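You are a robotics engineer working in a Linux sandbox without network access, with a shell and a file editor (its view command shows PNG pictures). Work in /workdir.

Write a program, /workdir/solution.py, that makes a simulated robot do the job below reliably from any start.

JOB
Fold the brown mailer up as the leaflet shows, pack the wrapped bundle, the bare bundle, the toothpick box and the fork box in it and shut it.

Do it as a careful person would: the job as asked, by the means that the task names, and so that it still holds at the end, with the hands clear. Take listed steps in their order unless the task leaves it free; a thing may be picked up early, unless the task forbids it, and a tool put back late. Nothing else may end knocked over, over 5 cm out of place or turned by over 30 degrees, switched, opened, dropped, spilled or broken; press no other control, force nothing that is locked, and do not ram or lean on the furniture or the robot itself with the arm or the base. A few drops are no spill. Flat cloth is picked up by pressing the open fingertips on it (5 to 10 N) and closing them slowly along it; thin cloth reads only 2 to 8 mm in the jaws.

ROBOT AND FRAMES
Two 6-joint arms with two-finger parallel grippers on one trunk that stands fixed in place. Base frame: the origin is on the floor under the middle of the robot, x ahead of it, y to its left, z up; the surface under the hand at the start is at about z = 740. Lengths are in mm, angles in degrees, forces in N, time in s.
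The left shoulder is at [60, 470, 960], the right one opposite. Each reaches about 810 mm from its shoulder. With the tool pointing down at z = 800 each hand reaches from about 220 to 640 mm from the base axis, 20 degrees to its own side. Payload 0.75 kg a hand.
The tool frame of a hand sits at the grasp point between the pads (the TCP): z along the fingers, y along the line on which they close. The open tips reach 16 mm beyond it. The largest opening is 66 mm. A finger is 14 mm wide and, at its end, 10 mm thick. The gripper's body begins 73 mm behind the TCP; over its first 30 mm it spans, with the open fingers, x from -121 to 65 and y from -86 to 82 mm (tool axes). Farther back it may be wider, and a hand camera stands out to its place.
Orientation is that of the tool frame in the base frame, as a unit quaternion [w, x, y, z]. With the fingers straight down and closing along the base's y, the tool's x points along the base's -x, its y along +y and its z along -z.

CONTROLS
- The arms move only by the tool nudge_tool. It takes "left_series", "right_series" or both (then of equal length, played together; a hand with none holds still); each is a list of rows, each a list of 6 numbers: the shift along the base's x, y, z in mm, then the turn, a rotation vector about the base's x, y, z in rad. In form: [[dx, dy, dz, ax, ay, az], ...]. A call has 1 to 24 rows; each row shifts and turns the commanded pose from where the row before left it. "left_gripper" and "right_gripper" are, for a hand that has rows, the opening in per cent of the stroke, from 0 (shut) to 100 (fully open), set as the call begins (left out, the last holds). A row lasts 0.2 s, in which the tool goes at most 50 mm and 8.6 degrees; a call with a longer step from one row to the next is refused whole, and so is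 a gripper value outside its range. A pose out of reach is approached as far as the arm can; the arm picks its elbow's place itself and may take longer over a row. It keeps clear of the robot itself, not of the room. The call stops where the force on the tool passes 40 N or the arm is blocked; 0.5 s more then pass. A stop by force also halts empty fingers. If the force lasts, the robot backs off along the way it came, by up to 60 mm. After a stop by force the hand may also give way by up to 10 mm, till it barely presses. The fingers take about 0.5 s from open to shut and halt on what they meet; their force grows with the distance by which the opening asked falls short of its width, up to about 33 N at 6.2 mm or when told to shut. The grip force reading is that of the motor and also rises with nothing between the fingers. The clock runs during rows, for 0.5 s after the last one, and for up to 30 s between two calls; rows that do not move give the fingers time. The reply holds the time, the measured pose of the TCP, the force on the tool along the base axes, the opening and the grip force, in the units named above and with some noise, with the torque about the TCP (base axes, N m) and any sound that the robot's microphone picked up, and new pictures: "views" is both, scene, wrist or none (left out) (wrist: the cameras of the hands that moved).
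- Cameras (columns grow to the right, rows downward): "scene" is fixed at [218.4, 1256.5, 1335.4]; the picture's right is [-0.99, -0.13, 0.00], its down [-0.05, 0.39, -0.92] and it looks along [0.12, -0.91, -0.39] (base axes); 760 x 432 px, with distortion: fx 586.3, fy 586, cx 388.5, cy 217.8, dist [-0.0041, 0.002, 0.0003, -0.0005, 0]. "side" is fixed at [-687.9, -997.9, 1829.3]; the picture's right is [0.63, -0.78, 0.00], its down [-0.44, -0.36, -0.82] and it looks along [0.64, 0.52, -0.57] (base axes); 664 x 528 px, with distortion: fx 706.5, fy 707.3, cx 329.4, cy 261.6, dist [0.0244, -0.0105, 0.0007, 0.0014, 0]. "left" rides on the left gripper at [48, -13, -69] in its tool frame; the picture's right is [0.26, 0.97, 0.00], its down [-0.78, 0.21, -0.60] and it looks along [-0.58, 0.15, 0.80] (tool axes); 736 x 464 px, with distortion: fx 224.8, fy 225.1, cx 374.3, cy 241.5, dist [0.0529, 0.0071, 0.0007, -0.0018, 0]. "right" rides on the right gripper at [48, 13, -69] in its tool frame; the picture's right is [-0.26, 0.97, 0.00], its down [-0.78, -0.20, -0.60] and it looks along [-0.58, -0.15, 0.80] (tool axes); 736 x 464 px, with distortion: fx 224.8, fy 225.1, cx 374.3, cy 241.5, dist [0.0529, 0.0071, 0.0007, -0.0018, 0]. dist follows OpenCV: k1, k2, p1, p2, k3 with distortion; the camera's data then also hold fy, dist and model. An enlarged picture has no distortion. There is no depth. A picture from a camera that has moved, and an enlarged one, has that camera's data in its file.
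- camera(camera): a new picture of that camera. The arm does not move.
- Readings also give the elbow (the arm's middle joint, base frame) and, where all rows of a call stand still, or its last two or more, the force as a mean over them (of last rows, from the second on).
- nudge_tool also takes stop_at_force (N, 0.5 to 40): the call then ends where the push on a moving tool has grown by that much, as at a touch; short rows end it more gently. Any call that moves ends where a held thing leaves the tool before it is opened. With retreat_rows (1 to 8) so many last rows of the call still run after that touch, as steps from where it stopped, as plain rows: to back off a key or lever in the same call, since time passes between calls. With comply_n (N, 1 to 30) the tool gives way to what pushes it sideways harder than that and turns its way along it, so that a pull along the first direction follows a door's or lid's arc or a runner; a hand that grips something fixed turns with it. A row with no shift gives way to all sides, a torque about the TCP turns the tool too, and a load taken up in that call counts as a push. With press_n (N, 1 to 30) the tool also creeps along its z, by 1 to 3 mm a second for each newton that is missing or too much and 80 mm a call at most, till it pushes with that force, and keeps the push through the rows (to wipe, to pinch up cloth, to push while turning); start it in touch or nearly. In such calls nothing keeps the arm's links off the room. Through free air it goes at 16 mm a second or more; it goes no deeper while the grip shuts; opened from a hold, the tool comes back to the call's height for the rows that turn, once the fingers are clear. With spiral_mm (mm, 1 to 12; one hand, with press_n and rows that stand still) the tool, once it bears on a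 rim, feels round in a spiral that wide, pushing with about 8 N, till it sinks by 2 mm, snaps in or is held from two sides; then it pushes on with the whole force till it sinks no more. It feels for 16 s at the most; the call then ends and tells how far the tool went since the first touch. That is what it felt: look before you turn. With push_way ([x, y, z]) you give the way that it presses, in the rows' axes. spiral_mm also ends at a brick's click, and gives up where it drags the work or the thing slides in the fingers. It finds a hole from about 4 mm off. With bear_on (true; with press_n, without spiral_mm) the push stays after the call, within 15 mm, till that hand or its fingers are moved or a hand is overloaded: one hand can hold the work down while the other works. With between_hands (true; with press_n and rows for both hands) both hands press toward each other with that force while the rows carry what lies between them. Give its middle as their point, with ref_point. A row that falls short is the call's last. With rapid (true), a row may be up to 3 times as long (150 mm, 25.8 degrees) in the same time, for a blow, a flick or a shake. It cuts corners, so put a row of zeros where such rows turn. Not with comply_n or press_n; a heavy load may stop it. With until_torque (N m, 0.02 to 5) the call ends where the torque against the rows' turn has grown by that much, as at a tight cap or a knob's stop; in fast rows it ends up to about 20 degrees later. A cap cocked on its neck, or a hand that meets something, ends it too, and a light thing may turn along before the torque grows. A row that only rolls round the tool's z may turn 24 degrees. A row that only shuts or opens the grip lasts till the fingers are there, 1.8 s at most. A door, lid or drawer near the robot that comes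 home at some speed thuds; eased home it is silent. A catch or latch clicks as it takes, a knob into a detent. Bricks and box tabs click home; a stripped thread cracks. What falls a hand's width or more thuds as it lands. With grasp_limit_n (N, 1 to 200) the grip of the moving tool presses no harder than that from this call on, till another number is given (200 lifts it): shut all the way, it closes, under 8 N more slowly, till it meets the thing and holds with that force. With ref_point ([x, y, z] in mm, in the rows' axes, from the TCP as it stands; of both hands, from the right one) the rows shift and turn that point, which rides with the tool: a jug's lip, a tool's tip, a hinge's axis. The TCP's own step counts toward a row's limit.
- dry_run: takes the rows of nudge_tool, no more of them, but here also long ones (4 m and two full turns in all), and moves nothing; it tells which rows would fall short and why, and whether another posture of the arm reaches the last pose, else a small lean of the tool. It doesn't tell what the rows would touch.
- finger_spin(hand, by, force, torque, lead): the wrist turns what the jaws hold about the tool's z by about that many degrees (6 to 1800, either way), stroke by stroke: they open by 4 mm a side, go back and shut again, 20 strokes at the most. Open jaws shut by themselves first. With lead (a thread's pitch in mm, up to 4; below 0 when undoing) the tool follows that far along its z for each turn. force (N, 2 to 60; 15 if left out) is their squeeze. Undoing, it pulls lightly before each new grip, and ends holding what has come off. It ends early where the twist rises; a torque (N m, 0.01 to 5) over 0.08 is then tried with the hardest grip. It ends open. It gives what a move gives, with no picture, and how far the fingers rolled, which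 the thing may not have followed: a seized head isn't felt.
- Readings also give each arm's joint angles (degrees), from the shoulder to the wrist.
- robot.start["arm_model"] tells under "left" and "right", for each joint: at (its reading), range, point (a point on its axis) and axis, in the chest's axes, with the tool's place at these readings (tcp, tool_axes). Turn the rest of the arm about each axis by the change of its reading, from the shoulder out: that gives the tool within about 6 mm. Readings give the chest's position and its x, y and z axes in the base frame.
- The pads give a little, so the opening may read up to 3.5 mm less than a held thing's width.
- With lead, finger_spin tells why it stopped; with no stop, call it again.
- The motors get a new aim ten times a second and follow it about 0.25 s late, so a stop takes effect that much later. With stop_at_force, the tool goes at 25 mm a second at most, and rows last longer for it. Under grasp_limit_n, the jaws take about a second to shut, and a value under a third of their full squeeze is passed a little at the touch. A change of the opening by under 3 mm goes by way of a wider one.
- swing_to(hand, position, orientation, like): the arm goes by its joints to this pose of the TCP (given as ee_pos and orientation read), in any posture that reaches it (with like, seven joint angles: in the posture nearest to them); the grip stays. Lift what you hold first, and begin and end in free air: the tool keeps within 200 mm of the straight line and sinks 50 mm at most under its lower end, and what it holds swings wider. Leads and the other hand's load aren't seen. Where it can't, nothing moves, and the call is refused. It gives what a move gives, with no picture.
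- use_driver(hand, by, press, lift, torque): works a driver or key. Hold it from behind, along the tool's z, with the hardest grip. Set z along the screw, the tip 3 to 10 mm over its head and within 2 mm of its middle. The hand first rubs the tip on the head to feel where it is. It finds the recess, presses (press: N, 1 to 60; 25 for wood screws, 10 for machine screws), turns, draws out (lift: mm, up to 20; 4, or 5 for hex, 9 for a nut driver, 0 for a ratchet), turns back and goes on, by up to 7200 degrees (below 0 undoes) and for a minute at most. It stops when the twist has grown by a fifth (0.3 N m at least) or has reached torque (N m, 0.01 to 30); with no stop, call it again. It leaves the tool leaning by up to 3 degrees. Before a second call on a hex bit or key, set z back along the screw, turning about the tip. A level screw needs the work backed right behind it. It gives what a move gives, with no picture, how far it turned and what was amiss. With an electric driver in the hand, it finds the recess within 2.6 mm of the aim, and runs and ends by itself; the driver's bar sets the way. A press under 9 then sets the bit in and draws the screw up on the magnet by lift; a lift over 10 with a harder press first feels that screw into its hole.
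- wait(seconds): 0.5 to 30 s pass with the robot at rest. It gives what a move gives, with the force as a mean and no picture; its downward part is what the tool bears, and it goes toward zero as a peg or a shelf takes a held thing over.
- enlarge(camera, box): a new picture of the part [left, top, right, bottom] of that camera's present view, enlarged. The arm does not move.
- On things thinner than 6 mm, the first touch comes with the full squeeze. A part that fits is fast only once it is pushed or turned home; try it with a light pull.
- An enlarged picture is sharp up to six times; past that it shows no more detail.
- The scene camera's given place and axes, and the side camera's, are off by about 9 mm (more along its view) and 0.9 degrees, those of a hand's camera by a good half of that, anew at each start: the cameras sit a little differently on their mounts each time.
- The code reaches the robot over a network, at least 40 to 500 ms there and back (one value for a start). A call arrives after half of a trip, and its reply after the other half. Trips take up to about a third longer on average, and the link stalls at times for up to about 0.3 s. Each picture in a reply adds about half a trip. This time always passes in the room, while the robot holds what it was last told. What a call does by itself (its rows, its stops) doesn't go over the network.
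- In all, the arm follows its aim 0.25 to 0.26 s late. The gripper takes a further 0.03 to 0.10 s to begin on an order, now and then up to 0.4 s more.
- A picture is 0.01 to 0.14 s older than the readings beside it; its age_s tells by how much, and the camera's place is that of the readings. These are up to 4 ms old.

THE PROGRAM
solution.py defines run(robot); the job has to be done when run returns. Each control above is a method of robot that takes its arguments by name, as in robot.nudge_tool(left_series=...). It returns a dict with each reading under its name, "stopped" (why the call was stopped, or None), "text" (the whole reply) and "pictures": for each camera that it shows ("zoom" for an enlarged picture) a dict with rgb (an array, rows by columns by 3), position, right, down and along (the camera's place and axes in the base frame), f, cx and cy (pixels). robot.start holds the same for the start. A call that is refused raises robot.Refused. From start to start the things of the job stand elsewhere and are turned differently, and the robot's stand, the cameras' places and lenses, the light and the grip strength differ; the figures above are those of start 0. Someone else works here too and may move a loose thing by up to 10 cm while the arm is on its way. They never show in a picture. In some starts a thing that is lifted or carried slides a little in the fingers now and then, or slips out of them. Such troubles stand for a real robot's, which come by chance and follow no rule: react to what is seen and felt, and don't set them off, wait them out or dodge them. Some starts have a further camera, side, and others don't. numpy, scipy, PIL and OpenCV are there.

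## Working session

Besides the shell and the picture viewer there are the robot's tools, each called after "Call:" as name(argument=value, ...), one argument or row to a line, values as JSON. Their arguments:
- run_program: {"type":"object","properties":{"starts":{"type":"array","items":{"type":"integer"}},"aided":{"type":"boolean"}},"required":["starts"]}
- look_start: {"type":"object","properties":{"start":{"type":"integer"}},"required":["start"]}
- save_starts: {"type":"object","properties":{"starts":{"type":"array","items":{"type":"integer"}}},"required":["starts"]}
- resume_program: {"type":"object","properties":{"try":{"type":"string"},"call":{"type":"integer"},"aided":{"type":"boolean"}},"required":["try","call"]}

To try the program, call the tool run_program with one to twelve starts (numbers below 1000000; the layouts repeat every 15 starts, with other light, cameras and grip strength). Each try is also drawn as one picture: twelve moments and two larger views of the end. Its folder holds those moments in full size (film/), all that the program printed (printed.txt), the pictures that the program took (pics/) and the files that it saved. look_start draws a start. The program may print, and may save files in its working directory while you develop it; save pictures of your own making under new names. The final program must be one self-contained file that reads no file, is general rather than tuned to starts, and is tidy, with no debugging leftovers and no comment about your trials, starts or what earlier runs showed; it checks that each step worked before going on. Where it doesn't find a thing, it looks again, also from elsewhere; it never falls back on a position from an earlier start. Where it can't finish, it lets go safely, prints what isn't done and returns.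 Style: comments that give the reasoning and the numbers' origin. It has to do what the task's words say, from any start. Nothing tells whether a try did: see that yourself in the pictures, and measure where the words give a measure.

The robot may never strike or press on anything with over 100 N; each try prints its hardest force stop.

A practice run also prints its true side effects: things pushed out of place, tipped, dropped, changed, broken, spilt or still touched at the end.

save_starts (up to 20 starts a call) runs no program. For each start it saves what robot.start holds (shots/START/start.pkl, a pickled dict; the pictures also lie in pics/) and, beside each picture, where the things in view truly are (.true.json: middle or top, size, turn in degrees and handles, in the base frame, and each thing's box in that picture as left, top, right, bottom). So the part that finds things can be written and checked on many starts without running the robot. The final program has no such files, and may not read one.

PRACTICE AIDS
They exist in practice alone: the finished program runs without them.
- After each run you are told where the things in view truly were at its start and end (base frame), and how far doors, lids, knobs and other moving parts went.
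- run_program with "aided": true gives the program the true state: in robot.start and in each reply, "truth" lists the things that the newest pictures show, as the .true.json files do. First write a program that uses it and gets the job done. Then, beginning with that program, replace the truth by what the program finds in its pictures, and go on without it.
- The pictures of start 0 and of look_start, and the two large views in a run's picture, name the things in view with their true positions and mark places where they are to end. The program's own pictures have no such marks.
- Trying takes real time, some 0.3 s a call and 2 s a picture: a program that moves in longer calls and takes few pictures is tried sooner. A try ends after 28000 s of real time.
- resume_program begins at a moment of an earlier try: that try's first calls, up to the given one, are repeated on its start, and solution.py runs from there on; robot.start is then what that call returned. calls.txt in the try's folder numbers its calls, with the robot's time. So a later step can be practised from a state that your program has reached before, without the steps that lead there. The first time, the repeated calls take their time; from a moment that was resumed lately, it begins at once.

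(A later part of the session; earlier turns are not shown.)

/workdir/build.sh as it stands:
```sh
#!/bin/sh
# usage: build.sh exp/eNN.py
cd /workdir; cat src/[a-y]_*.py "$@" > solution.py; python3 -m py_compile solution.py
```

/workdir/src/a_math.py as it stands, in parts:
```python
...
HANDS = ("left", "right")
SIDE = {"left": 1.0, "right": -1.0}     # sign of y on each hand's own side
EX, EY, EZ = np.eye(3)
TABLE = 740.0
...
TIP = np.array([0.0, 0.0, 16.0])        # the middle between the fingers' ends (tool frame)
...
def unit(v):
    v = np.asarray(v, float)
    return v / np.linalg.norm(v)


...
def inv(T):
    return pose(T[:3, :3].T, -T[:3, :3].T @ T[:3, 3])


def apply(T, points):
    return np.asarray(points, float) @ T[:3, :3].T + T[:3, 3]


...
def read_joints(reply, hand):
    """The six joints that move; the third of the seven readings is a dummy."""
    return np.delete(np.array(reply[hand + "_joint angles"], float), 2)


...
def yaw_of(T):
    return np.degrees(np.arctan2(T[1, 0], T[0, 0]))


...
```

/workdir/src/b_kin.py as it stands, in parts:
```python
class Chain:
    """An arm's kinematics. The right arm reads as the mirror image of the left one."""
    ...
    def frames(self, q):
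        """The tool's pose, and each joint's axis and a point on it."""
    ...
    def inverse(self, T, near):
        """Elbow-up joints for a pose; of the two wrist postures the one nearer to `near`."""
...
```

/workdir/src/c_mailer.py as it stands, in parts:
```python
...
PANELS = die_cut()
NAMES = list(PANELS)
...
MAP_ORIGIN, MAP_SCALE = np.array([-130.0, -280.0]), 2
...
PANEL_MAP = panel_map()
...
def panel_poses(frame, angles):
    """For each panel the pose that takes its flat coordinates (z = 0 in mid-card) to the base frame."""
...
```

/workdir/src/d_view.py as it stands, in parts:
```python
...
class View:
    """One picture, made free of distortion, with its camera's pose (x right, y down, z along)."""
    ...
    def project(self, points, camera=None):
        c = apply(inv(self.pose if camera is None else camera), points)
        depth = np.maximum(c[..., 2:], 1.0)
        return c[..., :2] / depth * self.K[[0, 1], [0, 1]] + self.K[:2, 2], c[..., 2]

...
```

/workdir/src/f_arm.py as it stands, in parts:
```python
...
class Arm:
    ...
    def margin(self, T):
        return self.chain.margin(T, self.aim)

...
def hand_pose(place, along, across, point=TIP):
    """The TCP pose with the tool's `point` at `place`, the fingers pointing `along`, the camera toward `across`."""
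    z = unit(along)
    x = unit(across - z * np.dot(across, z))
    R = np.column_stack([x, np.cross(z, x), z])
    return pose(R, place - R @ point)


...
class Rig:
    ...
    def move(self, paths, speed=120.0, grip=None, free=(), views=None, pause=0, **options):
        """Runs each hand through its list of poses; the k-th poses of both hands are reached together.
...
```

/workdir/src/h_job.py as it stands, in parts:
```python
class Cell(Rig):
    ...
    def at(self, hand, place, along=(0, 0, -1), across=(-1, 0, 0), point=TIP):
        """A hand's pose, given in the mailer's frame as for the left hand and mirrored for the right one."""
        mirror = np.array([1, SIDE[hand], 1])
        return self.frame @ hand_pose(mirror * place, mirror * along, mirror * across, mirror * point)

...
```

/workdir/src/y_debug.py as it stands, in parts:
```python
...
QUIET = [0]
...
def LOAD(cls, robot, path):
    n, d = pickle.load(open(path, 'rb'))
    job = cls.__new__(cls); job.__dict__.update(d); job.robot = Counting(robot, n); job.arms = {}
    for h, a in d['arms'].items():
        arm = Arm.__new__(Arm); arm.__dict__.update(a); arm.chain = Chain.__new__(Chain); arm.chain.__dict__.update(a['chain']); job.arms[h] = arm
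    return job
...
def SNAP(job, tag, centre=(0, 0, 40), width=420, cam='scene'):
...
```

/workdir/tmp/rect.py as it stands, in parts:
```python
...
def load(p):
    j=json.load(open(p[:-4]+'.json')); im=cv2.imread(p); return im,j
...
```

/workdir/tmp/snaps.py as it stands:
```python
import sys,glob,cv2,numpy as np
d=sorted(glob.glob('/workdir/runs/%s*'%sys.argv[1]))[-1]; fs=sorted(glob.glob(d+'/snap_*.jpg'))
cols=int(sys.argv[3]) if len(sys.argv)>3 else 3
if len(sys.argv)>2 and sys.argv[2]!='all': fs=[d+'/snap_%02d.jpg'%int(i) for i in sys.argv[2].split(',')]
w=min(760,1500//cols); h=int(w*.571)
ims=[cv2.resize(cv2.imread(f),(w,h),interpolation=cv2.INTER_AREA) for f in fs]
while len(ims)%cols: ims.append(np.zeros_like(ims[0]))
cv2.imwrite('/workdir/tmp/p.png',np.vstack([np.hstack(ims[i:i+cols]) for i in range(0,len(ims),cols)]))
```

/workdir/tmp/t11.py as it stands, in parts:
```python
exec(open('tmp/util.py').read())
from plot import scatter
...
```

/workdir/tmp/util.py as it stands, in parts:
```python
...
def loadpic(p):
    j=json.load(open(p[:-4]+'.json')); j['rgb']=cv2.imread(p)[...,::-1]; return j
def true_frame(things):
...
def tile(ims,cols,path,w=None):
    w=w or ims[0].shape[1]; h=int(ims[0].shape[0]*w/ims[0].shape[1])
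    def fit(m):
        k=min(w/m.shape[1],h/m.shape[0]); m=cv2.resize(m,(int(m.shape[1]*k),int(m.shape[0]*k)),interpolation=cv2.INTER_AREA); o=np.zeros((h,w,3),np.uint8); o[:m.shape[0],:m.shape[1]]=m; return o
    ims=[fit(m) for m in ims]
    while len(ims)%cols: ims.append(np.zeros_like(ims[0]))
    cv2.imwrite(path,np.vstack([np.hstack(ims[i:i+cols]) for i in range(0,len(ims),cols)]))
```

```bash
cd /workdir; cat runs/015_start4/log.txt; python3 tmp/snaps.py 015 all 3
```

```text
11.60 36.47
  #7 t=22.9 L [-126.3 25.4 40.7] err [0.7 0.4 0.7] F [1 1 5] R [35.0 32.7 37.7] err [-0.0 -0.1 2.3] F [-11 -14 4]  | 379,57,741/-9/0
  #8 t=24.6 L [-127.6 24.8 4.2] err [-0.6 -0.2 -0.8] F [2 -3 4] R [37.6 34.2 18.3] err [2.6 1.4 2.9] F [-6 -8 5]  | 379,57,741/-9/0
  #9 t=26.4 L [-127.9 24.8 0.4] err [-1.9 -0.2 0.4] F [-3 4 5] R [35.3 34.6 9.2] err [0.3 1.8 3.7] F [-10 -14 9]  | 379,57,741/-9/0
SNAP 1 down  | 379,57,741/-9/0
  #11 t=28.2 L [-118.1 24.8 0.3] err [-2.1 -0.2 -0.0] F [-7 11 6]  | 380,58,741/-9/0
  #12 t=29.5 L [-115.1 24.0 6.7] err [0.9 -1.0 0.7] F [0 -3 -8]  | 381,58,741/-10/0
  #13 t=31.1 L [-125.5 26.3 0.5] err [-1.5 1.3 0.5] F [1 2 9]  | 381,58,741/-10/0
  #14 t=32.6 L [-118.0 25.0 0.1] err [-2.0 -0.0 -0.2] F [-8 10 4]  | 381,58,741/-10/0
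  #15 t=34.4 L [-115.4 25.6 9.9] err [-0.6 0.6 -1.2] F [-2 1 -8]  | 382,58,741/-10/0
  #16 t=36.3 L [-111.2 26.0 22.3] err [-0.2 1.0 -0.3] F [-1 1 -8]  | 382,58,741/-10/0
  #17 t=38.2 L [-107.0 25.3 31.5] err [-3.5 0.3 -2.9] F [-3 1 -8]  | 383,58,741/-10/0
  #18 t=39.6 L [-101.3 25.3 37.6] err [-4.5 0.3 -3.4] F [-5 2 -9]  | 384,57,741/-10/0
SNAP 2 50  | 384,57,741/-10/0
CHECKPOINT a call 19 real 26
  #20 t=40.9 L [-93.0 22.2 39.7] err [-6.0 -2.8 -1.3] F [-14 13 3]  | 387,56,741/-10/0
  #21 t=42.5 L [-116.9 25.9 40.2] err [0.1 0.9 -0.8] F [7 -11 -5]  | 386,58,741/-10/0
  #22 t=44.8 L [-81.8 20.2 41.3] err [-8.8 -4.8 0.3] F [-18 14 6]  | 393,55,741/-11/0
  #23 t=46.4 L [-102.6 25.7 40.5] err [0.4 0.7 -0.5] F [8 -11 -4]  | 387,60,741/-11/0
  #24 t=48.5 L [-74.5 17.0 42.8] err [-10.5 -8.0 1.8] F [-22 15 6]  | 398,55,741/-12/0
  #25 t=50.1 L [-93.9 25.6 40.3] err [0.1 0.6 -0.7] F [7 -11 -4]  | 391,61,741/-11/0
  #26 t=52.2 L [-67.8 17.4 41.7] err [-12.8 -7.6 0.7] F [-24 17 6]  | 402,56,741/-13/0
  #27 t=53.9 L [-85.9 24.1 41.4] err [-0.9 -0.9 0.4] F [6 -9 -3]  | 395,62,741/-12/0
  #28 t=55.9 L [-60.8 16.3 41.8] err [-13.8 -8.7 0.8] F [-26 18 7]  | 406,57,741/-14/0
  #29 t=57.6 L [-77.1 25.0 42.0] err [-0.1 -0.0 1.0] F [5 -8 -2]  | 399,63,741/-13/0
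  #30 t=59.6 L [-40.0 25.5 43.0] err [-3.0 0.5 2.0] F [-12 16 7]  | 401,63,741/-14/0
  #31 t=61.3 L [-63.3 29.8 43.5] err [3.7 4.8 2.5] F [12 -7 -2]  | 393,70,741/-13/0
   wait  | 392,71,741/-13/0
SNAP 3 end  | 392,71,741/-13/0
CHECKPOINT b call 33 real 79
```

View /workdir/tmp/p.png

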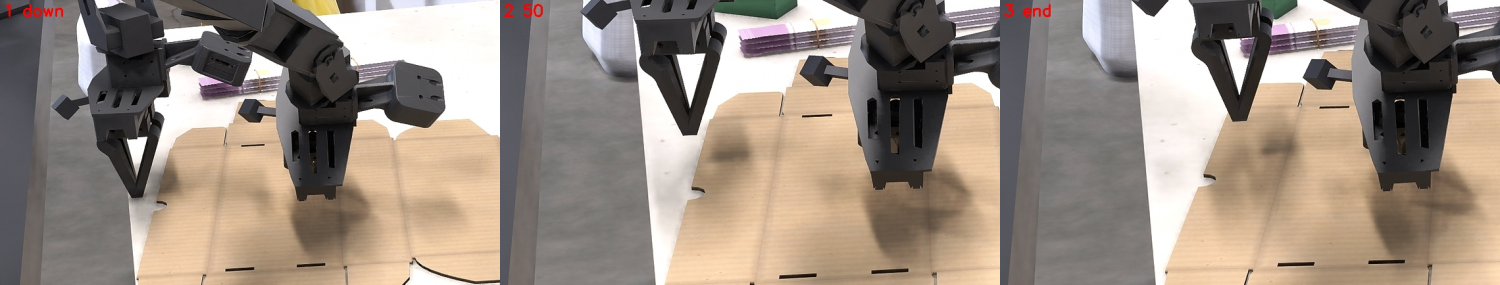

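```bash
cd /workdir
cat > tmp/t13.py <<'E'
exec(open('tmp/util.py').read())
out=pickle.load(open('runs/006_start8/out.pkl','rb'))
for k,(p,T,o) in enumerate(out):
    v=View(p); print(k,v.rgb.shape,o,v.K[0,0],(inv(T)@v.pose)[:3,2],(inv(T)@v.pose)[:3,3])
ims=[]
for k in (0,8):
    p,T,o=out[k]; v=View(p); im=cv2.convertScaleAbs(np.ascontiguousarray(v.rgb[...,::-1]),alpha=1.8); im=cv2.resize(im,None,fx=2,fy=2)
    ax=1 if k==0 else 0
    for a in range(-140,141,20):
        P=np.zeros((2,3)); P[:,ax]=a; P[:,2]=[20,-300]; uv=v.project(apply(T,P))[0]*2; cv2.line(im,tuple(uv[0].astype(int)),tuple(uv[1].astype(int)),(0,200,0) if a else (0,0,255),1); cv2.putText(im,str(a),tuple(uv[0].astype(int)),0,.5,(0,0,255),1)
    for z in range(20,-300,-20):
        P=np.zeros((2,3)); P[:,2]=z; P[:,ax]=[-140,140]; uv=v.project(apply(T,P))[0]*2; cv2.line(im,tuple(uv[0].astype(int)),tuple(uv[1].astype(int)),(0,200,0),1); cv2.putText(im,str(z),tuple(uv[0].astype(int)),0,.5,(0,0,255),1)
    ims.append(im[:,330:1190])
cv2.imwrite('tmp/p.png',np.hstack(ims))
E
python3 tmp/t13.py
```

```text
0 (434, 760, 3) 66.0 2226.9 [-1.   -0.01  0.01] [800.94  -2.23  19.26]
1 (434, 760, 3) 66.0 4051.8 [-1.   -0.01  0.01] [800.94  -2.23  19.26]
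2 (461, 736, 3) 66.0 654.3 [-0.58 -0.15  0.8 ] [ 47.66  12.68 -70.44]
3 (434, 760, 3) 0.1 2226.9 [-1.   -0.01  0.01] [801.06   0.68  18.79]
4 (434, 760, 3) 0.1 4051.8 [-1.   -0.01  0.01] [801.06   0.68  18.79]
5 (461, 736, 3) 0.1 654.3 [-0.58 -0.15  0.8 ] [ 47.69  12.53 -70.17]
6 (434, 760, 3) 65.8 2226.9 [-0.01  1.    0.01] [   1.3  -800.98   17.66]
7 (434, 760, 3) 65.8 4051.8 [-0.01  1.    0.01] [   1.3  -800.98   17.66]
8 (434, 760, 3) 0.4 2226.9 [-0.01  1.    0.01] [  -0.05 -801.22   17.99]
9 (434, 760, 3) 0.4 4051.8 [-0.01  1.    0.01] [  -0.05 -801.22   17.99]
```

View /workdir/tmp/p.png

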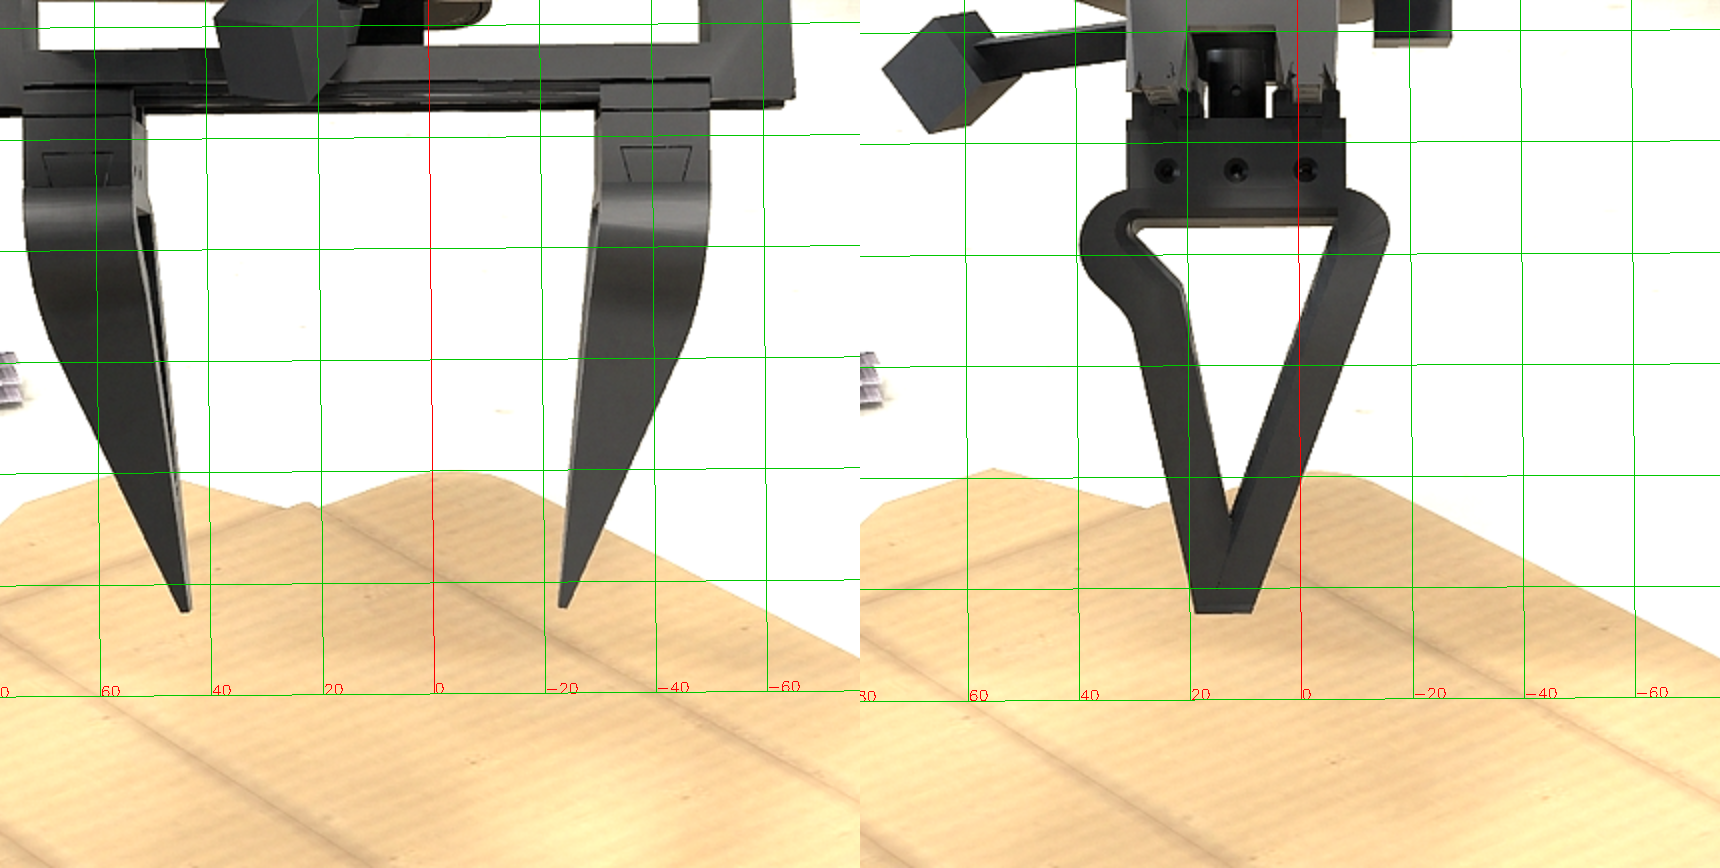

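```bash
cd /workdir; cat > exp/e12.py <<'E'


def run(robot):
    j=LOAD(Cell,robot,'/workdir/runs/007_start4/ck_survey.pkl'); R=j.arms['right']; out=[]
    j.move({'left':j.at('left',(0,330,200))},grip={'left':0})
    tip=np.array([400,-200,830.]); c=tip+[0,0,110]; view=unit(c-j.scene[:3,3]); d=unit(view*[1,1,0]); down=unit(-EZ-view*(view@-EZ))
    for ac in (-d,np.cross(EZ,d)):
        j.move({'right':hand_pose(c+110*down,down,ac)},grip={'right':0},free=['right'])
        r=SNAP(j,'',apply(inv(j.frame),c-down*25),560); out.append((r['pictures']['zoom'],R.pose,j.scene,R.chain.frames(R.joints+R.offset)))
    pickle.dump(out,open('out.pkl','wb'))
E
./build.sh exp/e12.py
cat > tmp/t13.py <<'E'
exec(open('tmp/util.py').read())
out=pickle.load(open('runs/016_start4/out.pkl','rb')); sc=loadpic('runs/007_start4/pics/008_scene.png'); G=View(sc).given
ims=[]
for k in (0,1):
    p,T,S,fr=out[k]; v=View(p); v.pose=S@inv(G)@v.given; im=cv2.convertScaleAbs(np.ascontiguousarray(v.rgb[...,::-1]),alpha=1.6); im=cv2.resize(im,None,fx=2,fy=2)
    ax=1 if k==0 else 0
    for a in range(-140,141,20):
        P=np.zeros((2,3)); P[:,ax]=a; P[:,2]=[20,-280]; uv=v.project(apply(T,P))[0]*2; cv2.line(im,tuple(uv[0].astype(int)),tuple(uv[1].astype(int)),(0,200,0) if a else (0,0,255),1); cv2.putText(im,str(a),tuple(uv[0].astype(int)),0,.5,(0,0,255),1)
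    for z in range(20,-300,-20):
        P=np.zeros((2,3)); P[:,2]=z; P[:,ax]=[-140,140]; uv=v.project(apply(T,P))[0]*2; cv2.line(im,tuple(uv[0].astype(int)),tuple(uv[1].astype(int)),(0,200,0),1); cv2.putText(im,str(z),tuple(uv[1].astype(int)),0,.5,(0,0,255),1)
    ims.append(im[:,330:1190])
cv2.imwrite('tmp/p.png',np.hstack(ims))
E
```

```text
(no output)
```

Call:
resume_program(
  try="007_start4",
  call=6,
)

```text
start 4: the program ran to its end; ended at 33 s after 5 calls; force stops 0; side effects: none; picture: runs/016_start4/film.png
truly, at the start (base frame, mm): brown mailer middle [379.0, 57.0, 741.0], turned -99.0 degrees; wrapped bundle middle [453.0, 365.0, 750.0], turned -85.0 degrees; brown mailer inside top [383.0, 56.0, 743.0], turned -99.0 degrees; bare bundle middle [526.0, -305.0, 750.0], turned -96.0 degrees; toothpick box middle [355.0, 471.0, 750.0], turned -35.0 degrees; fork box middle [414.0, -402.0, 750.0], turned -6.0 degrees; brown mailer right wall top middle [347.0, -138.0, 741.0], turned to 0.0 degrees (shut 90.0, open 0.0); brown mailer right inner wall middle [342.0, -169.0, 741.0], turned to 0.0 degrees (shut 90.0, open 0.0); brown mailer right outer wall middle [352.0, -107.0, 741.0], turned to 0.0 degrees (shut 90.0, open 0.0); brown mailer left front ear middle [323.0, 226.0, 741.0], turned to -0.0 degrees (shut 90.0, open 0.0); brown mailer left outer wall middle [406.0, 221.0, 741.0], turned to 0.0 degrees (shut 90.0, open 0.0); brown mailer right front ear middle [272.0, -86.0, 741.0], turned to -0.0 degrees (shut 90.0, open 0.0); brown mailer left wall top middle [411.0, 252.0, 741.0], turned to 0.0 degrees (shut 90.0, open 0.0); brown mailer left inner wall middle [416.0, 283.0, 741.0], turned to 0.0 degrees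 (shut 90.0, open 0.0); brown mailer right back ear middle [435.0, -113.0, 741.0], turned to 0.0 degrees (shut 90.0, open 0.0); brown mailer left back ear middle [486.0, 200.0, 741.0], turned to 0.0 degrees (shut 90.0, open 0.0)
truly, at the end (base frame, mm): brown mailer middle [379.0, 57.0, 741.0], turned -99.0 degrees; wrapped bundle middle [453.0, 365.0, 750.0], turned -85.0 degrees; brown mailer inside top [383.0, 56.0, 743.0], turned -99.0 degrees; bare bundle middle [526.0, -305.0, 750.0], turned -96.0 degrees; toothpick box middle [355.0, 471.0, 750.0], turned -35.0 degrees; fork box middle [414.0, -402.0, 750.0], turned -6.0 degrees; brown mailer right inner wall middle [342.0, -169.0, 741.0], turned to 0.0 degrees (shut 90.0, open 0.0); brown mailer right wall top middle [347.0, -138.0, 741.0], turned to 0.0 degrees (shut 90.0, open 0.0); brown mailer right back ear middle [435.0, -113.0, 741.0], turned to 0.0 degrees (shut 90.0, open 0.0); brown mailer right outer wall middle [352.0, -107.0, 741.0], turned to 0.0 degrees (shut 90.0, open 0.0); brown mailer right lid wing middle [520.0, -115.0, 741.0], turned to 0.0 degrees (shut 90.0, open 0.0); brown mailer right front ear middle [272.0, -86.0, 741.0], turned to -0.0 degrees (shut 90.0, open 0.0); brown mailer left inner wall middle [416.0, 283.0, 741.0], turned to 0.0 degrees (shut 90.0, open 0.0); brown mailer left wall top middle [411.0, 252.0, 741.0], turned to 0.0 degrees (shut 90.0, open 0.0); brown mailer left outer wall middle [406.0, 221.0, 741.0], turned to 0.0 degrees (shut 90.0, open 0.0); brown mailer left back ear middle [486.0, 200.0, 741.0], turned to 0.0 degrees (shut 90.0, open 0.0)
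truly, parts that move: brown mailer right wall top turns from 90 (shut) to 0 (open) degrees: 0 at the start, 0 to 0 on the way, 0 at the end; brown mailer right inner wall turns from 90 (shut) to 0 (open) degrees: 0 at the start, 0 to 0 on the way, 0 at the end; brown mailer right outer wall turns from 90 (shut) to 0 (open) degrees: 0 at the start, 0 to 0 on the way, 0 at the end; brown mailer left front ear turns from 90 (shut) to 0 (open) degrees: -0 at the start, -0 to -0 on the way, -0 at the end; brown mailer left outer wall turns from 90 (shut) to 0 (open) degrees: 0 at the start, 0 to 0 on the way, 0 at the end; brown mailer right front ear turns from 90 (shut) to 0 (open) degrees: -0 at the start, -0 to -0 on the way, -0 at the end; brown mailer left wall top turns from 90 (shut) to 0 (open) degrees: 0 at the start, 0 to 0 on the way, 0 at the end; brown mailer left inner wall turns from 90 (shut) to 0 (open) degrees: 0 at the start, 0 to 0 on the way, 0 at the end
```

```bash
cd /workdir; python3 tmp/t13.py
```

```text
(no output)
```

View /workdir/tmp/p.png

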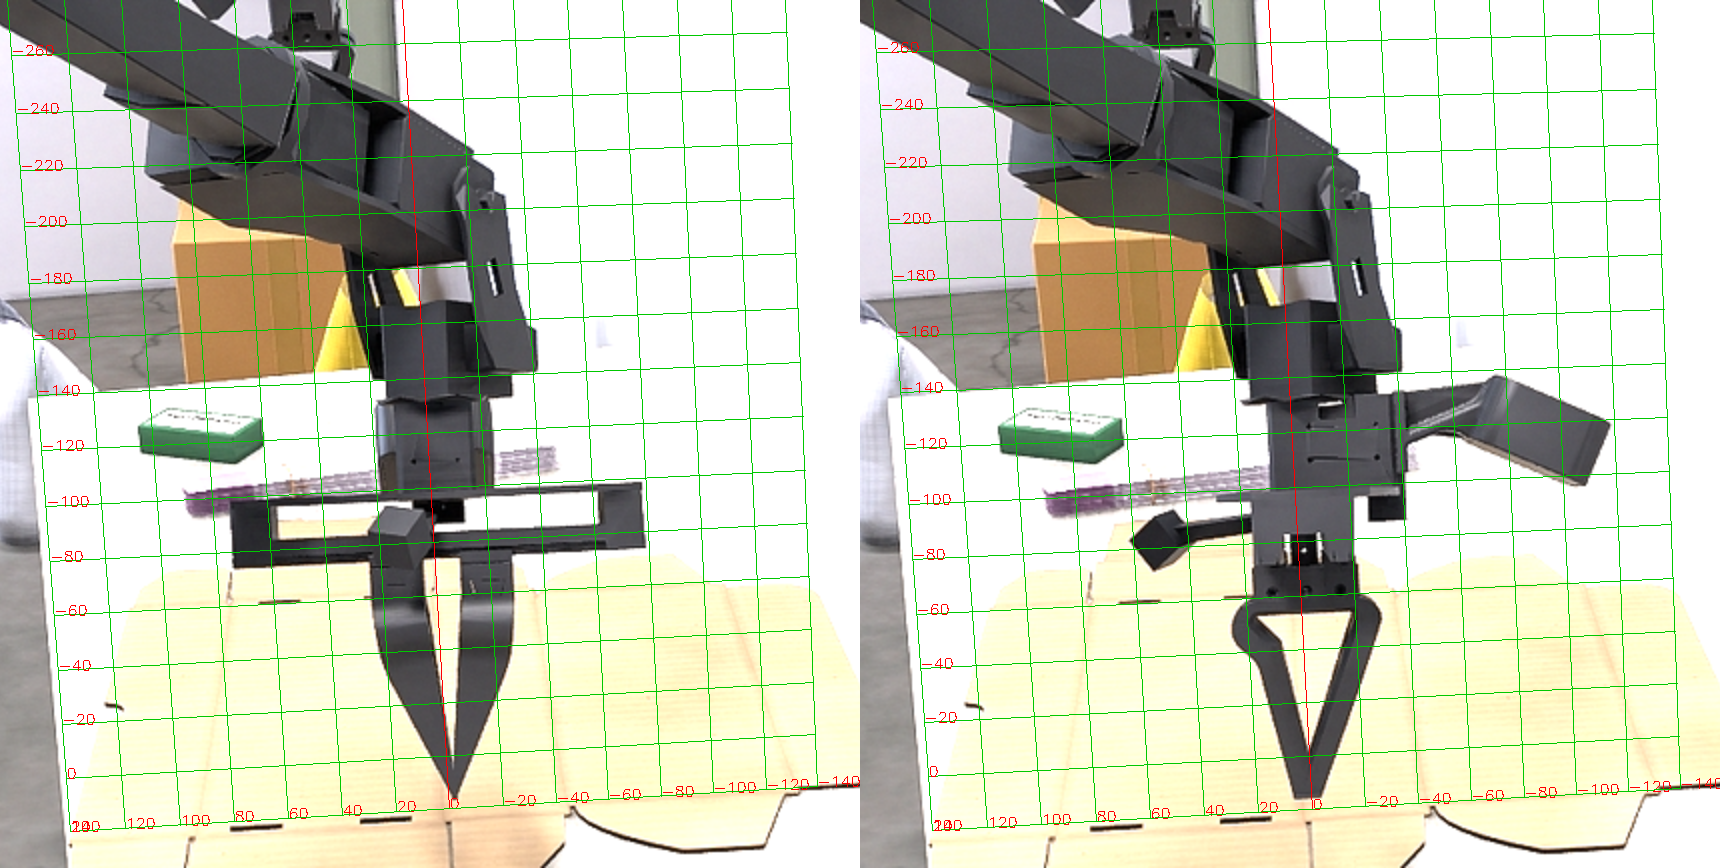

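```bash
cd /workdir
cat > tmp/geom.py <<'E'
exec(open('/workdir/tmp/util.py').read())
from scipy.spatial import cKDTree, ConvexHull
def _box(x,y,z): return np.array([(a,b,c) for a in x for b in y for c in z],float)
def _surf(V,d=3.5):
    H=ConvexHull(V); out=[]
    for t in V[H.simplices]:
        n=int(max(np.linalg.norm(t[0]-t[1]),np.linalg.norm(t[0]-t[2]),np.linalg.norm(t[1]-t[2]))/d)+1
        a,b=np.meshgrid(np.arange(n+1),np.arange(n+1)); k=a+b<=n
        out.append(t[0]+a[k,None]/n*(t[1]-t[0])+b[k,None]/n*(t[2]-t[0]))
    P=np.concatenate(out); return P[np.unique(np.round(P/(d*.7)).astype(int),axis=0,return_index=True)[1]]
PAD=_box((-7,7),(0,9.5),(16,-12))
FING=np.concatenate([_box((-1,7),(0.5,2),(14,)),_box((-22,20),(5,23),(-35,)),_box((-28,27),(6.5,27),(-52,)),_box((-19,20),(7,27),(-73,))])
def _cyl(r,z0,z1): return np.array([(r*np.cos(a),r*np.sin(a),z) for a in np.arange(8)*np.pi/4 for z in (z0,z1)])
def _fixed(s): return {'rail':_box((-21,21),(-82,82),(-73,-99)),'plate':_box((-34,34),(-35,35),(-95,-99)),'cube':_box((39,65),(-s*13-13,-s*13+13),(-67,-93)),'motor':_box((-39,14),(-23,23),(-88,-133)),
   'd405':np.array([(x,y,z) for x,z in ((-118,-114),(-103,-90),(-62,-113),(-76,-138),(-38,-133),(-38,-115)) for y in (-23,23)],float),'wrist':_cyl(40,-133,-225)}
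_S={'pad':_surf(PAD,2),'fing':_surf(FING)}; _F={h:{k:(V,_surf(V,4.5)) for k,V in _fixed(SIDE[h]).items()} for h in HANDS}
_FORE=_cyl(36,0,300); _FORES=_surf(_FORE,9)
_start=pickle.load(open('/workdir/shots/0/start.pkl','rb')); CH={h:Chain(_start,h) for h in HANDS}; Q0={h:read_joints(_start,h) for h in HANDS}
def parts(hand,T,g=0,q=None):
    out={}
    for s,n in ((1,'+'),(-1,'-')):
        for k,V in (('pad',PAD),('fing',FING)): out[k+n]=tuple(apply(T,(P+[0,g/2,0])*[1,s,1]) for P in (V,_S[k]))
    for k,(V,S) in _F[hand].items(): out[k]=(apply(T,V),apply(T,S))
    q=CH[hand].inverse(T,Q0[hand] if q is None else q); _,ax,pt=CH[hand].frames(q)
    F=hand_pose(pt[2],pt[3]-pt[2],ax[1],np.zeros(3)); out['fore']=(apply(F,_FORE),apply(F,_FORES))
    return out,q
_DT={n:cv2.distanceTransform((PANEL_MAP!=k).astype(np.uint8),cv2.DIST_L2,5)/MAP_SCALE for k,n in enumerate(NAMES)}
def card_gap(P,poses,names=NAMES):
    best=(1e9,None)
    for n in names:
        L=apply(inv(poses[n]),P); c=(L[:,:2]-MAP_ORIGIN)*MAP_SCALE; cc=np.clip(c,0,np.array(PANEL_MAP.shape[::-1])-1); i=np.round(cc).astype(int)
        d=np.hypot(_DT[n][i[:,1],i[:,0]]+np.linalg.norm(c-cc,axis=1)/MAP_SCALE,np.maximum(np.abs(L[:,2])-1.5,0)).min()
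        if d<best[0]: best=(d,n)
    return best
def gaps(frame,angles,hands,limit=12,skip=('pad+','pad-')):
    """hands: {hand:(T,opening)} -> text of everything nearer than limit"""
    poses=panel_poses(frame,angles); out=[]; PP={}
    for h,(T,g) in hands.items():
        P,q=parts(h,T,g); PP[h]=P; m=CH[h].margin(T,q); o=[]
        if m<limit or abs(q[4])<12: o.append('LIMIT %.0f q=%s'%(m,np.round(q).astype(int)))
        for k,(V,S) in P.items():
            if k in skip: continue
            d,n=card_gap(S,poses)
            if d<(limit if k[:4]!='fing' else 1.5): o.append('%s/%s %.0f'%(k,n,d))
            z=S[:,2].min()-TABLE
            if k[:4]!='fing' and z<25+limit/2: o.append('%s/table %.0f'%(k,z))
            st=np.maximum(S[:,0]-160,S[:,2]-838).min()
            if st<limit: o.append('%s/stand %.0f'%(k,st))
            lf=np.maximum(np.maximum(640-S[:,0],S[:,1]+80),S[:,2]-980).min()
            if lf<limit: o.append('%s/leaflet %.0f'%(k,lf))
        out.append(h[0].upper()+': '+', '.join(o))
    if len(PP)==2:
        A,B=[np.concatenate([s for v,s in PP[h].values()]) for h in HANDS]; d,i=cKDTree(A).query(B); k=d.argmin()
        nm=[np.concatenate([[n]*len(s) for n,(v,s) in PP[h].items()]) for h in HANDS]
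        if d[k]<limit+15: out.append('hands %s/%s %.0f'%(nm[0][i[k]],nm[1][k],d[k]))
    return ' | '.join(out)
def show(frame,angles,hands,az=-60,el=25,size=480,span=520,centre=(0,0,70),text=''):
    d=np.array([np.cos(np.radians(az))*np.cos(np.radians(el)),np.sin(np.radians(az))*np.cos(np.radians(el)),np.sin(np.radians(el))]); d=frame[:3,:3]@d
    r=unit(np.cross(EZ,d)); u=np.cross(d,r); c=apply(frame,centre); Z=np.full((size,size),-1e9); im=np.full((size,size,3),255,np.uint8)
    yy,xx=np.mgrid[:size,:size]
    def face(V,col):
        n=np.cross(V[1]-V[0],V[2]-V[0])
        if np.linalg.norm(n)<1e-6: n=np.cross(V[2]-V[0],V[-1]-V[0])
        n=unit(n); p=np.c_[(V-c)@r,-(V-c)@u]*size/span+size/2; m=np.zeros((size,size),np.uint8); cv2.fillPoly(m,[np.round(p).astype(np.int32)],1)
        if abs(n@d)<0.03: cv2.polylines(im,[np.round(p).astype(np.int32)],True,tuple(int(x*.6) for x in col),2); return
        k=m>0; z=((V[0]-c)@n-((xx[k]-size/2)*(r@n)-(yy[k]-size/2)*(u@n))*span/size)/(n@d); w=z>Z[k]
        idx=tuple(a[w] for a in np.nonzero(k)); Z[idx]=z[w]; im[idx]=np.array(col)*(0.55+0.45*abs(n@unit([.3,.5,.8])))
    P=panel_poses(frame,angles)
    for k,n in enumerate(NAMES): face(apply(P[n],np.c_[PANELS[n][3],np.zeros(len(PANELS[n][3]))]),(120+k*7%30,180+k*13%30,230))
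    for h,(T,g) in hands.items():
        for k,(V,S) in parts(h,T,g)[0].items():
            for t in V[ConvexHull(V).simplices]: face(t,(0,0,255) if k[:3]=='pad' else (230,130,90) if h=='left' else (110,190,110))
    cv2.putText(im,text,(4,16),0,.5,(0,0,0),1); return im
def AT(frame,hand,place,along=(0,0,-1),across=(-1,0,0),point=TIP):
    m=np.array([1,SIDE[hand],1]); return frame@hand_pose(m*place,m*along,m*across,m*point)
FRAMES=[true_frame(json.load(open('/workdir/shots/%d/pics/'%k+sorted(f for f in __import__('os').listdir('/workdir/shots/%d/pics'%k) if f.endswith('scene.true.json'))[0]))) if 0 else None for k in range(15)]
E
ls shots/0 shots/0/pics; python3 -c "
import json;d=json.load(open('/workdir/shots/0/pics/000_scene.true.json'));print(type(d), str(d)[:600])"
```

```text
shots/0:
pics
start.pkl

shots/0/pics:
000_left.json
000_left.png
000_left.true.json
000_right.json
000_right.png
000_right.true.json
000_scene.json
000_scene.png
000_scene.true.json
000_side.json
000_side.png
000_side.true.json
<class 'dict'> {'time_s': 0.0, 'things': [{'name': 'brown mailer', 'centre': [378.0, 29.0, 741.0], 'size': [274.0, 111.0, 3.0], 'yaw': -99.0, 'tilt': 0, 'foot_top_z': [740.0, 743.0], 'box': [347, 223, 423, 276]}, {'name': 'wrapped bundle', 'centre': [467.0, 352.0, 750.0], 'size': [26.0, 240.0, 20.0], 'yaw': -87.0, 'tilt': 0, 'foot_top_z': [740.0, 760.0], 'box': [255, 303, 383, 323]}, {'name': 'brown mailer inside', 'top': [382.0, 28.0, 743.0], 'size': [230.0, 84.0], 'yaw': -99.0}, {'name': 'bare bundle', 'centre': [467.0, -279.0, 750.0], 'size': [25.0, 205.0, 20.0], 'yaw': -101.0, 'tilt': 0, 'foot_top_z': [7
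```

```bash
cd /workdir; sed -i '$d' tmp/geom.py; cat >> tmp/geom.py <<'E'
TRUTH=[json.load(open('/workdir/shots/%d/pics/000_scene.true.json'%k))['things'] for k in range(15)]
FRAMES=[true_frame(t) for t in TRUTH]
def check(tag,angles,spec,frames=(0,),limit=10):
    """spec: {hand:(args of AT, opening)}"""
    for k in frames:
        F=FRAMES[k] if isinstance(k,int) else k
        print(tag,k if isinstance(k,int) else '',gaps(F,angles,{h:(AT(F,h,*a),g) for h,(a,g) in spec.items()},limit))
def pic(angles,spec,k=0,**kw):
    F=FRAMES[k] if isinstance(k,int) else k
    return show(F,angles,{h:(AT(F,h,*a),g) for h,(a,g) in spec.items()},**kw)
E
cat > tmp/t14.py <<'E'
exec(open('tmp/geom.py').read())
for k,F in enumerate(FRAMES):
    s=pickle.load(open('shots/%d/start.pkl'%k,'rb'))
    print(k,F[:2,3].round(),round(yaw_of(F),1),'scene',np.round(s['pictures']['scene']['position']),'side' in s['pictures'])
E=(7,0,16)
ims=[]
for x,z,a in ((-112,0,0),(-92,43,50),(-38,41,112)):
    spec={'left':(((x,25,z),(0,0,-1),(1,0,0),E),0),'right':(((35,-25,3),(0,-0.8,-1),(-1,0,0),(0,9.5,16)),0)}
    check(a,{'front':a},spec,(4,0)); ims.append(pic({'front':a},spec,4,az=-150))
tile(ims,3,'tmp/p.png')
E
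time python3 tmp/t14.py
```

```text
0 [378.  29.] -9.0 scene [ 218. 1256. 1335.] True
1 [376.  35.] -0.4 scene [ 172. 1261. 1112.] True
2 [400.   6.] -4.7 scene [ 132.  865. 1197.] True
3 [370.   8.] -13.7 scene [ 210.  795. 1207.] True
4 [379.  57.] -9.3 scene [ 271. -958. 1226.] True
5 [380.  41.] 0.4 scene [ 118. -895. 1243.] True
6 [370. -15.] 11.4 scene [ 106.  899. 1196.] True
7 [409.   1.] 0.5 scene [  76. -877. 1088.] True
8 [362.  15.] 7.7 scene [  37. -784. 1262.] True
9 [370.  33.] -10.1 scene [ 182.  860. 1270.] True
10 [389.  60.] -13.5 scene [ 263.  954. 1237.] True
11 [375.  37.] 2.1 scene [ 155. -818. 1213.] True
12 [355.  32.] -15.2 scene [ -12.  904. 1221.] True
13 [372.  -4.] -4.8 scene [ 208. -932. 1294.] True
14 [355.   4.] -6.1 scene [ 119. -866. 1302.] True
0 4 L: fing+/front 0, fing-/front 0, d405/stand 8 | R: rail/table 27
0 0 L: fing+/front 0, fing-/front 0, d405/stand 8 | R: rail/table 27
50 4 L: LIMIT -54 q=[ 59  30  99   0  51 229], fing+/front 0, fing-/front 0 | R: rail/table 27
50 0 L: fing+/front 0, fing-/front 0 | R: rail/table 27
112 4 L: LIMIT -49 q=[ 54  36  88   0  55 224], fing+/front 0, fing-/front 0 | R: rail/table 27 | hands cube/rail 0
112 0 L: LIMIT -52 q=[ 56  40  81   0  59 227], fing+/front 0, fing-/front 0 | R: rail/table 27 | hands cube/rail 0
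real	0m6.065s
user	0m5.646s
sys	0m0.331s
```

View /workdir/tmp/p.png

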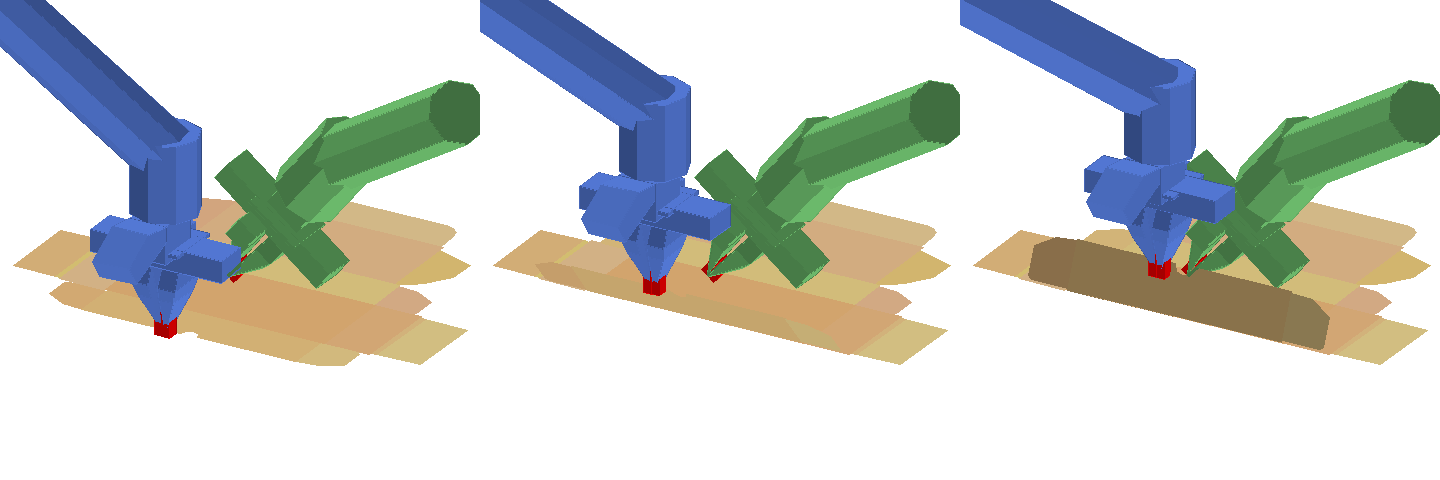

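```bash
cd /workdir; cat > exp/e13.py <<'E'


def run(robot):
    j=LOAD(Cell,robot,'/workdir/runs/007_start4/ck_survey.pkl'); out=[]
    for pl in ((0,170,80),(-80,260,120)):
        j.move({h:j.at(h,pl,(0.1,-0.1,-1),(-1,0.5,0)) for h in HANDS},free=HANDS); QUIET[0]=1
        for a in j.arms.values(): a.heading*=0
        for k,d in enumerate((0.25,0.6,0.4,0.3,0.3)):
            for s in (1,-1):
                for a in j.arms.values(): a.trim[k]+=s*d
                r=j.move({h:j.arms[h].goal for h in HANDS},pause=3)
                for h,a in j.arms.items():
                    out.append((h,a.joints,a.chain.inverse(a.sent,a.joints),r[h+'_ft_force']+r[h+'_torque'])); a.trim[k]-=s*d
    pickle.dump(out,open('out.pkl','wb'))
E
./build.sh exp/e13.py
cat > tmp/t15.py <<'E'
exec(open('tmp/geom.py').read())
out=pickle.load(open('runs/017_start4/out.pkl','rb'))
for h in HANDS:
    D=[o for o in out if o[0]==h]
    for k in range(10):
        a,b=D[2*k],D[2*k+1]; dE=(a[2]-a[1])-(b[2]-b[1]); dW=np.array(a[3])-b[3]
        T,ax,pt=CH[h].frames(a[1]); J=np.c_[np.cross(ax,T[:3,3]-pt)/1000,ax]
        print(h[0],k%5,'dq',a[1]-b[1],'dE',dE,'dW',dW,'tau',-J@dW)
E
```

```text
(no output)
```

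Call:
resume_program(
  try="007_start4",
  call=6,
)

```text
start 4: the program ran to its end; ended at 54 s after 22 calls; force stops 0; side effects: none; picture: runs/017_start4/film.png
truly, at the start (base frame, mm): brown mailer middle [379.0, 57.0, 741.0], turned -99.0 degrees; wrapped bundle middle [453.0, 365.0, 750.0], turned -85.0 degrees; brown mailer inside top [383.0, 56.0, 743.0], turned -99.0 degrees; bare bundle middle [526.0, -305.0, 750.0], turned -96.0 degrees; toothpick box middle [355.0, 471.0, 750.0], turned -35.0 degrees; fork box middle [414.0, -402.0, 750.0], turned -6.0 degrees; brown mailer right wall top middle [347.0, -138.0, 741.0], turned to 0.0 degrees (shut 90.0, open 0.0); brown mailer right inner wall middle [342.0, -169.0, 741.0], turned to 0.0 degrees (shut 90.0, open 0.0); brown mailer right outer wall middle [352.0, -107.0, 741.0], turned to 0.0 degrees (shut 90.0, open 0.0); brown mailer left front ear middle [323.0, 226.0, 741.0], turned to -0.0 degrees (shut 90.0, open 0.0); brown mailer left outer wall middle [406.0, 221.0, 741.0], turned to 0.0 degrees (shut 90.0, open 0.0); brown mailer right front ear middle [272.0, -86.0, 741.0], turned to -0.0 degrees (shut 90.0, open 0.0); brown mailer left wall top middle [411.0, 252.0, 741.0], turned to 0.0 degrees (shut 90.0, open 0.0); brown mailer left inner wall middle [416.0, 283.0, 741.0], turned to 0.0 degrees (shut 90.0, open 0.0); brown mailer right back ear middle [435.0, -113.0, 741.0], turned to 0.0 degrees (shut 90.0, open 0.0); brown mailer left back ear middle [486.0, 200.0, 741.0], turned to 0.0 degrees (shut 90.0, open 0.0)
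truly, at the end (base frame, mm): brown mailer middle [379.0, 57.0, 741.0], turned -99.0 degrees; wrapped bundle middle [453.0, 365.0, 750.0], turned -85.0 degrees; brown mailer inside top [383.0, 56.0, 743.0], turned -99.0 degrees; bare bundle middle [526.0, -305.0, 750.0], turned -96.0 degrees; toothpick box middle [355.0, 471.0, 750.0], turned -35.0 degrees; fork box middle [414.0, -402.0, 750.0], turned -6.0 degrees; brown mailer left inner wall middle [416.0, 283.0, 741.0], turned to 0.0 degrees (shut 90.0, open 0.0); brown mailer right inner wall middle [342.0, -169.0, 741.0], turned to 0.0 degrees (shut 90.0, open 0.0); brown mailer right wall top middle [347.0, -138.0, 741.0], turned to 0.0 degrees (shut 90.0, open 0.0); brown mailer left wall top middle [411.0, 252.0, 741.0], turned to 0.0 degrees (shut 90.0, open 0.0); brown mailer right front ear middle [272.0, -86.0, 741.0], turned to -0.0 degrees (shut 90.0, open 0.0); brown mailer left front ear middle [323.0, 226.0, 741.0], turned to -0.0 degrees (shut 90.0, open 0.0); brown mailer right outer wall middle [352.0, -107.0, 741.0], turned to 0.0 degrees (shut 90.0, open 0.0); brown mailer left outer wall middle [406.0, 221.0, 741.0], turned to 0.0 degrees (shut 90.0, open 0.0); brown mailer left back ear middle [486.0, 200.0, 741.0], turned to 0.0 degrees (shut 90.0, open 0.0); brown mailer right back ear middle [435.0, -113.0, 741.0], turned to 0.0 degrees (shut 90.0, open 0.0)
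truly, parts that move: brown mailer right wall top turns from 90 (shut) to 0 (open) degrees: 0 at the start, 0 to 0 on the way, 0 at the end; brown mailer right inner wall turns from 90 (shut) to 0 (open) degrees: 0 at the start, 0 to 0 on the way, 0 at the end; brown mailer right outer wall turns from 90 (shut) to 0 (open) degrees: 0 at the start, 0 to 0 on the way, 0 at the end; brown mailer left front ear turns from 90 (shut) to 0 (open) degrees: -0 at the start, -0 to -0 on the way, -0 at the end; brown mailer left outer wall turns from 90 (shut) to 0 (open) degrees: 0 at the start, 0 to 0 on the way, 0 at the end; brown mailer right front ear turns from 90 (shut) to 0 (open) degrees: -0 at the start, -0 to -0 on the way, -0 at the end; brown mailer left wall top turns from 90 (shut) to 0 (open) degrees: 0 at the start, 0 to 0 on the way, 0 at the end; brown mailer left inner wall turns from 90 (shut) to 0 (open) degrees: 0 at the start, 0 to 0 on the way, 0 at the end
```

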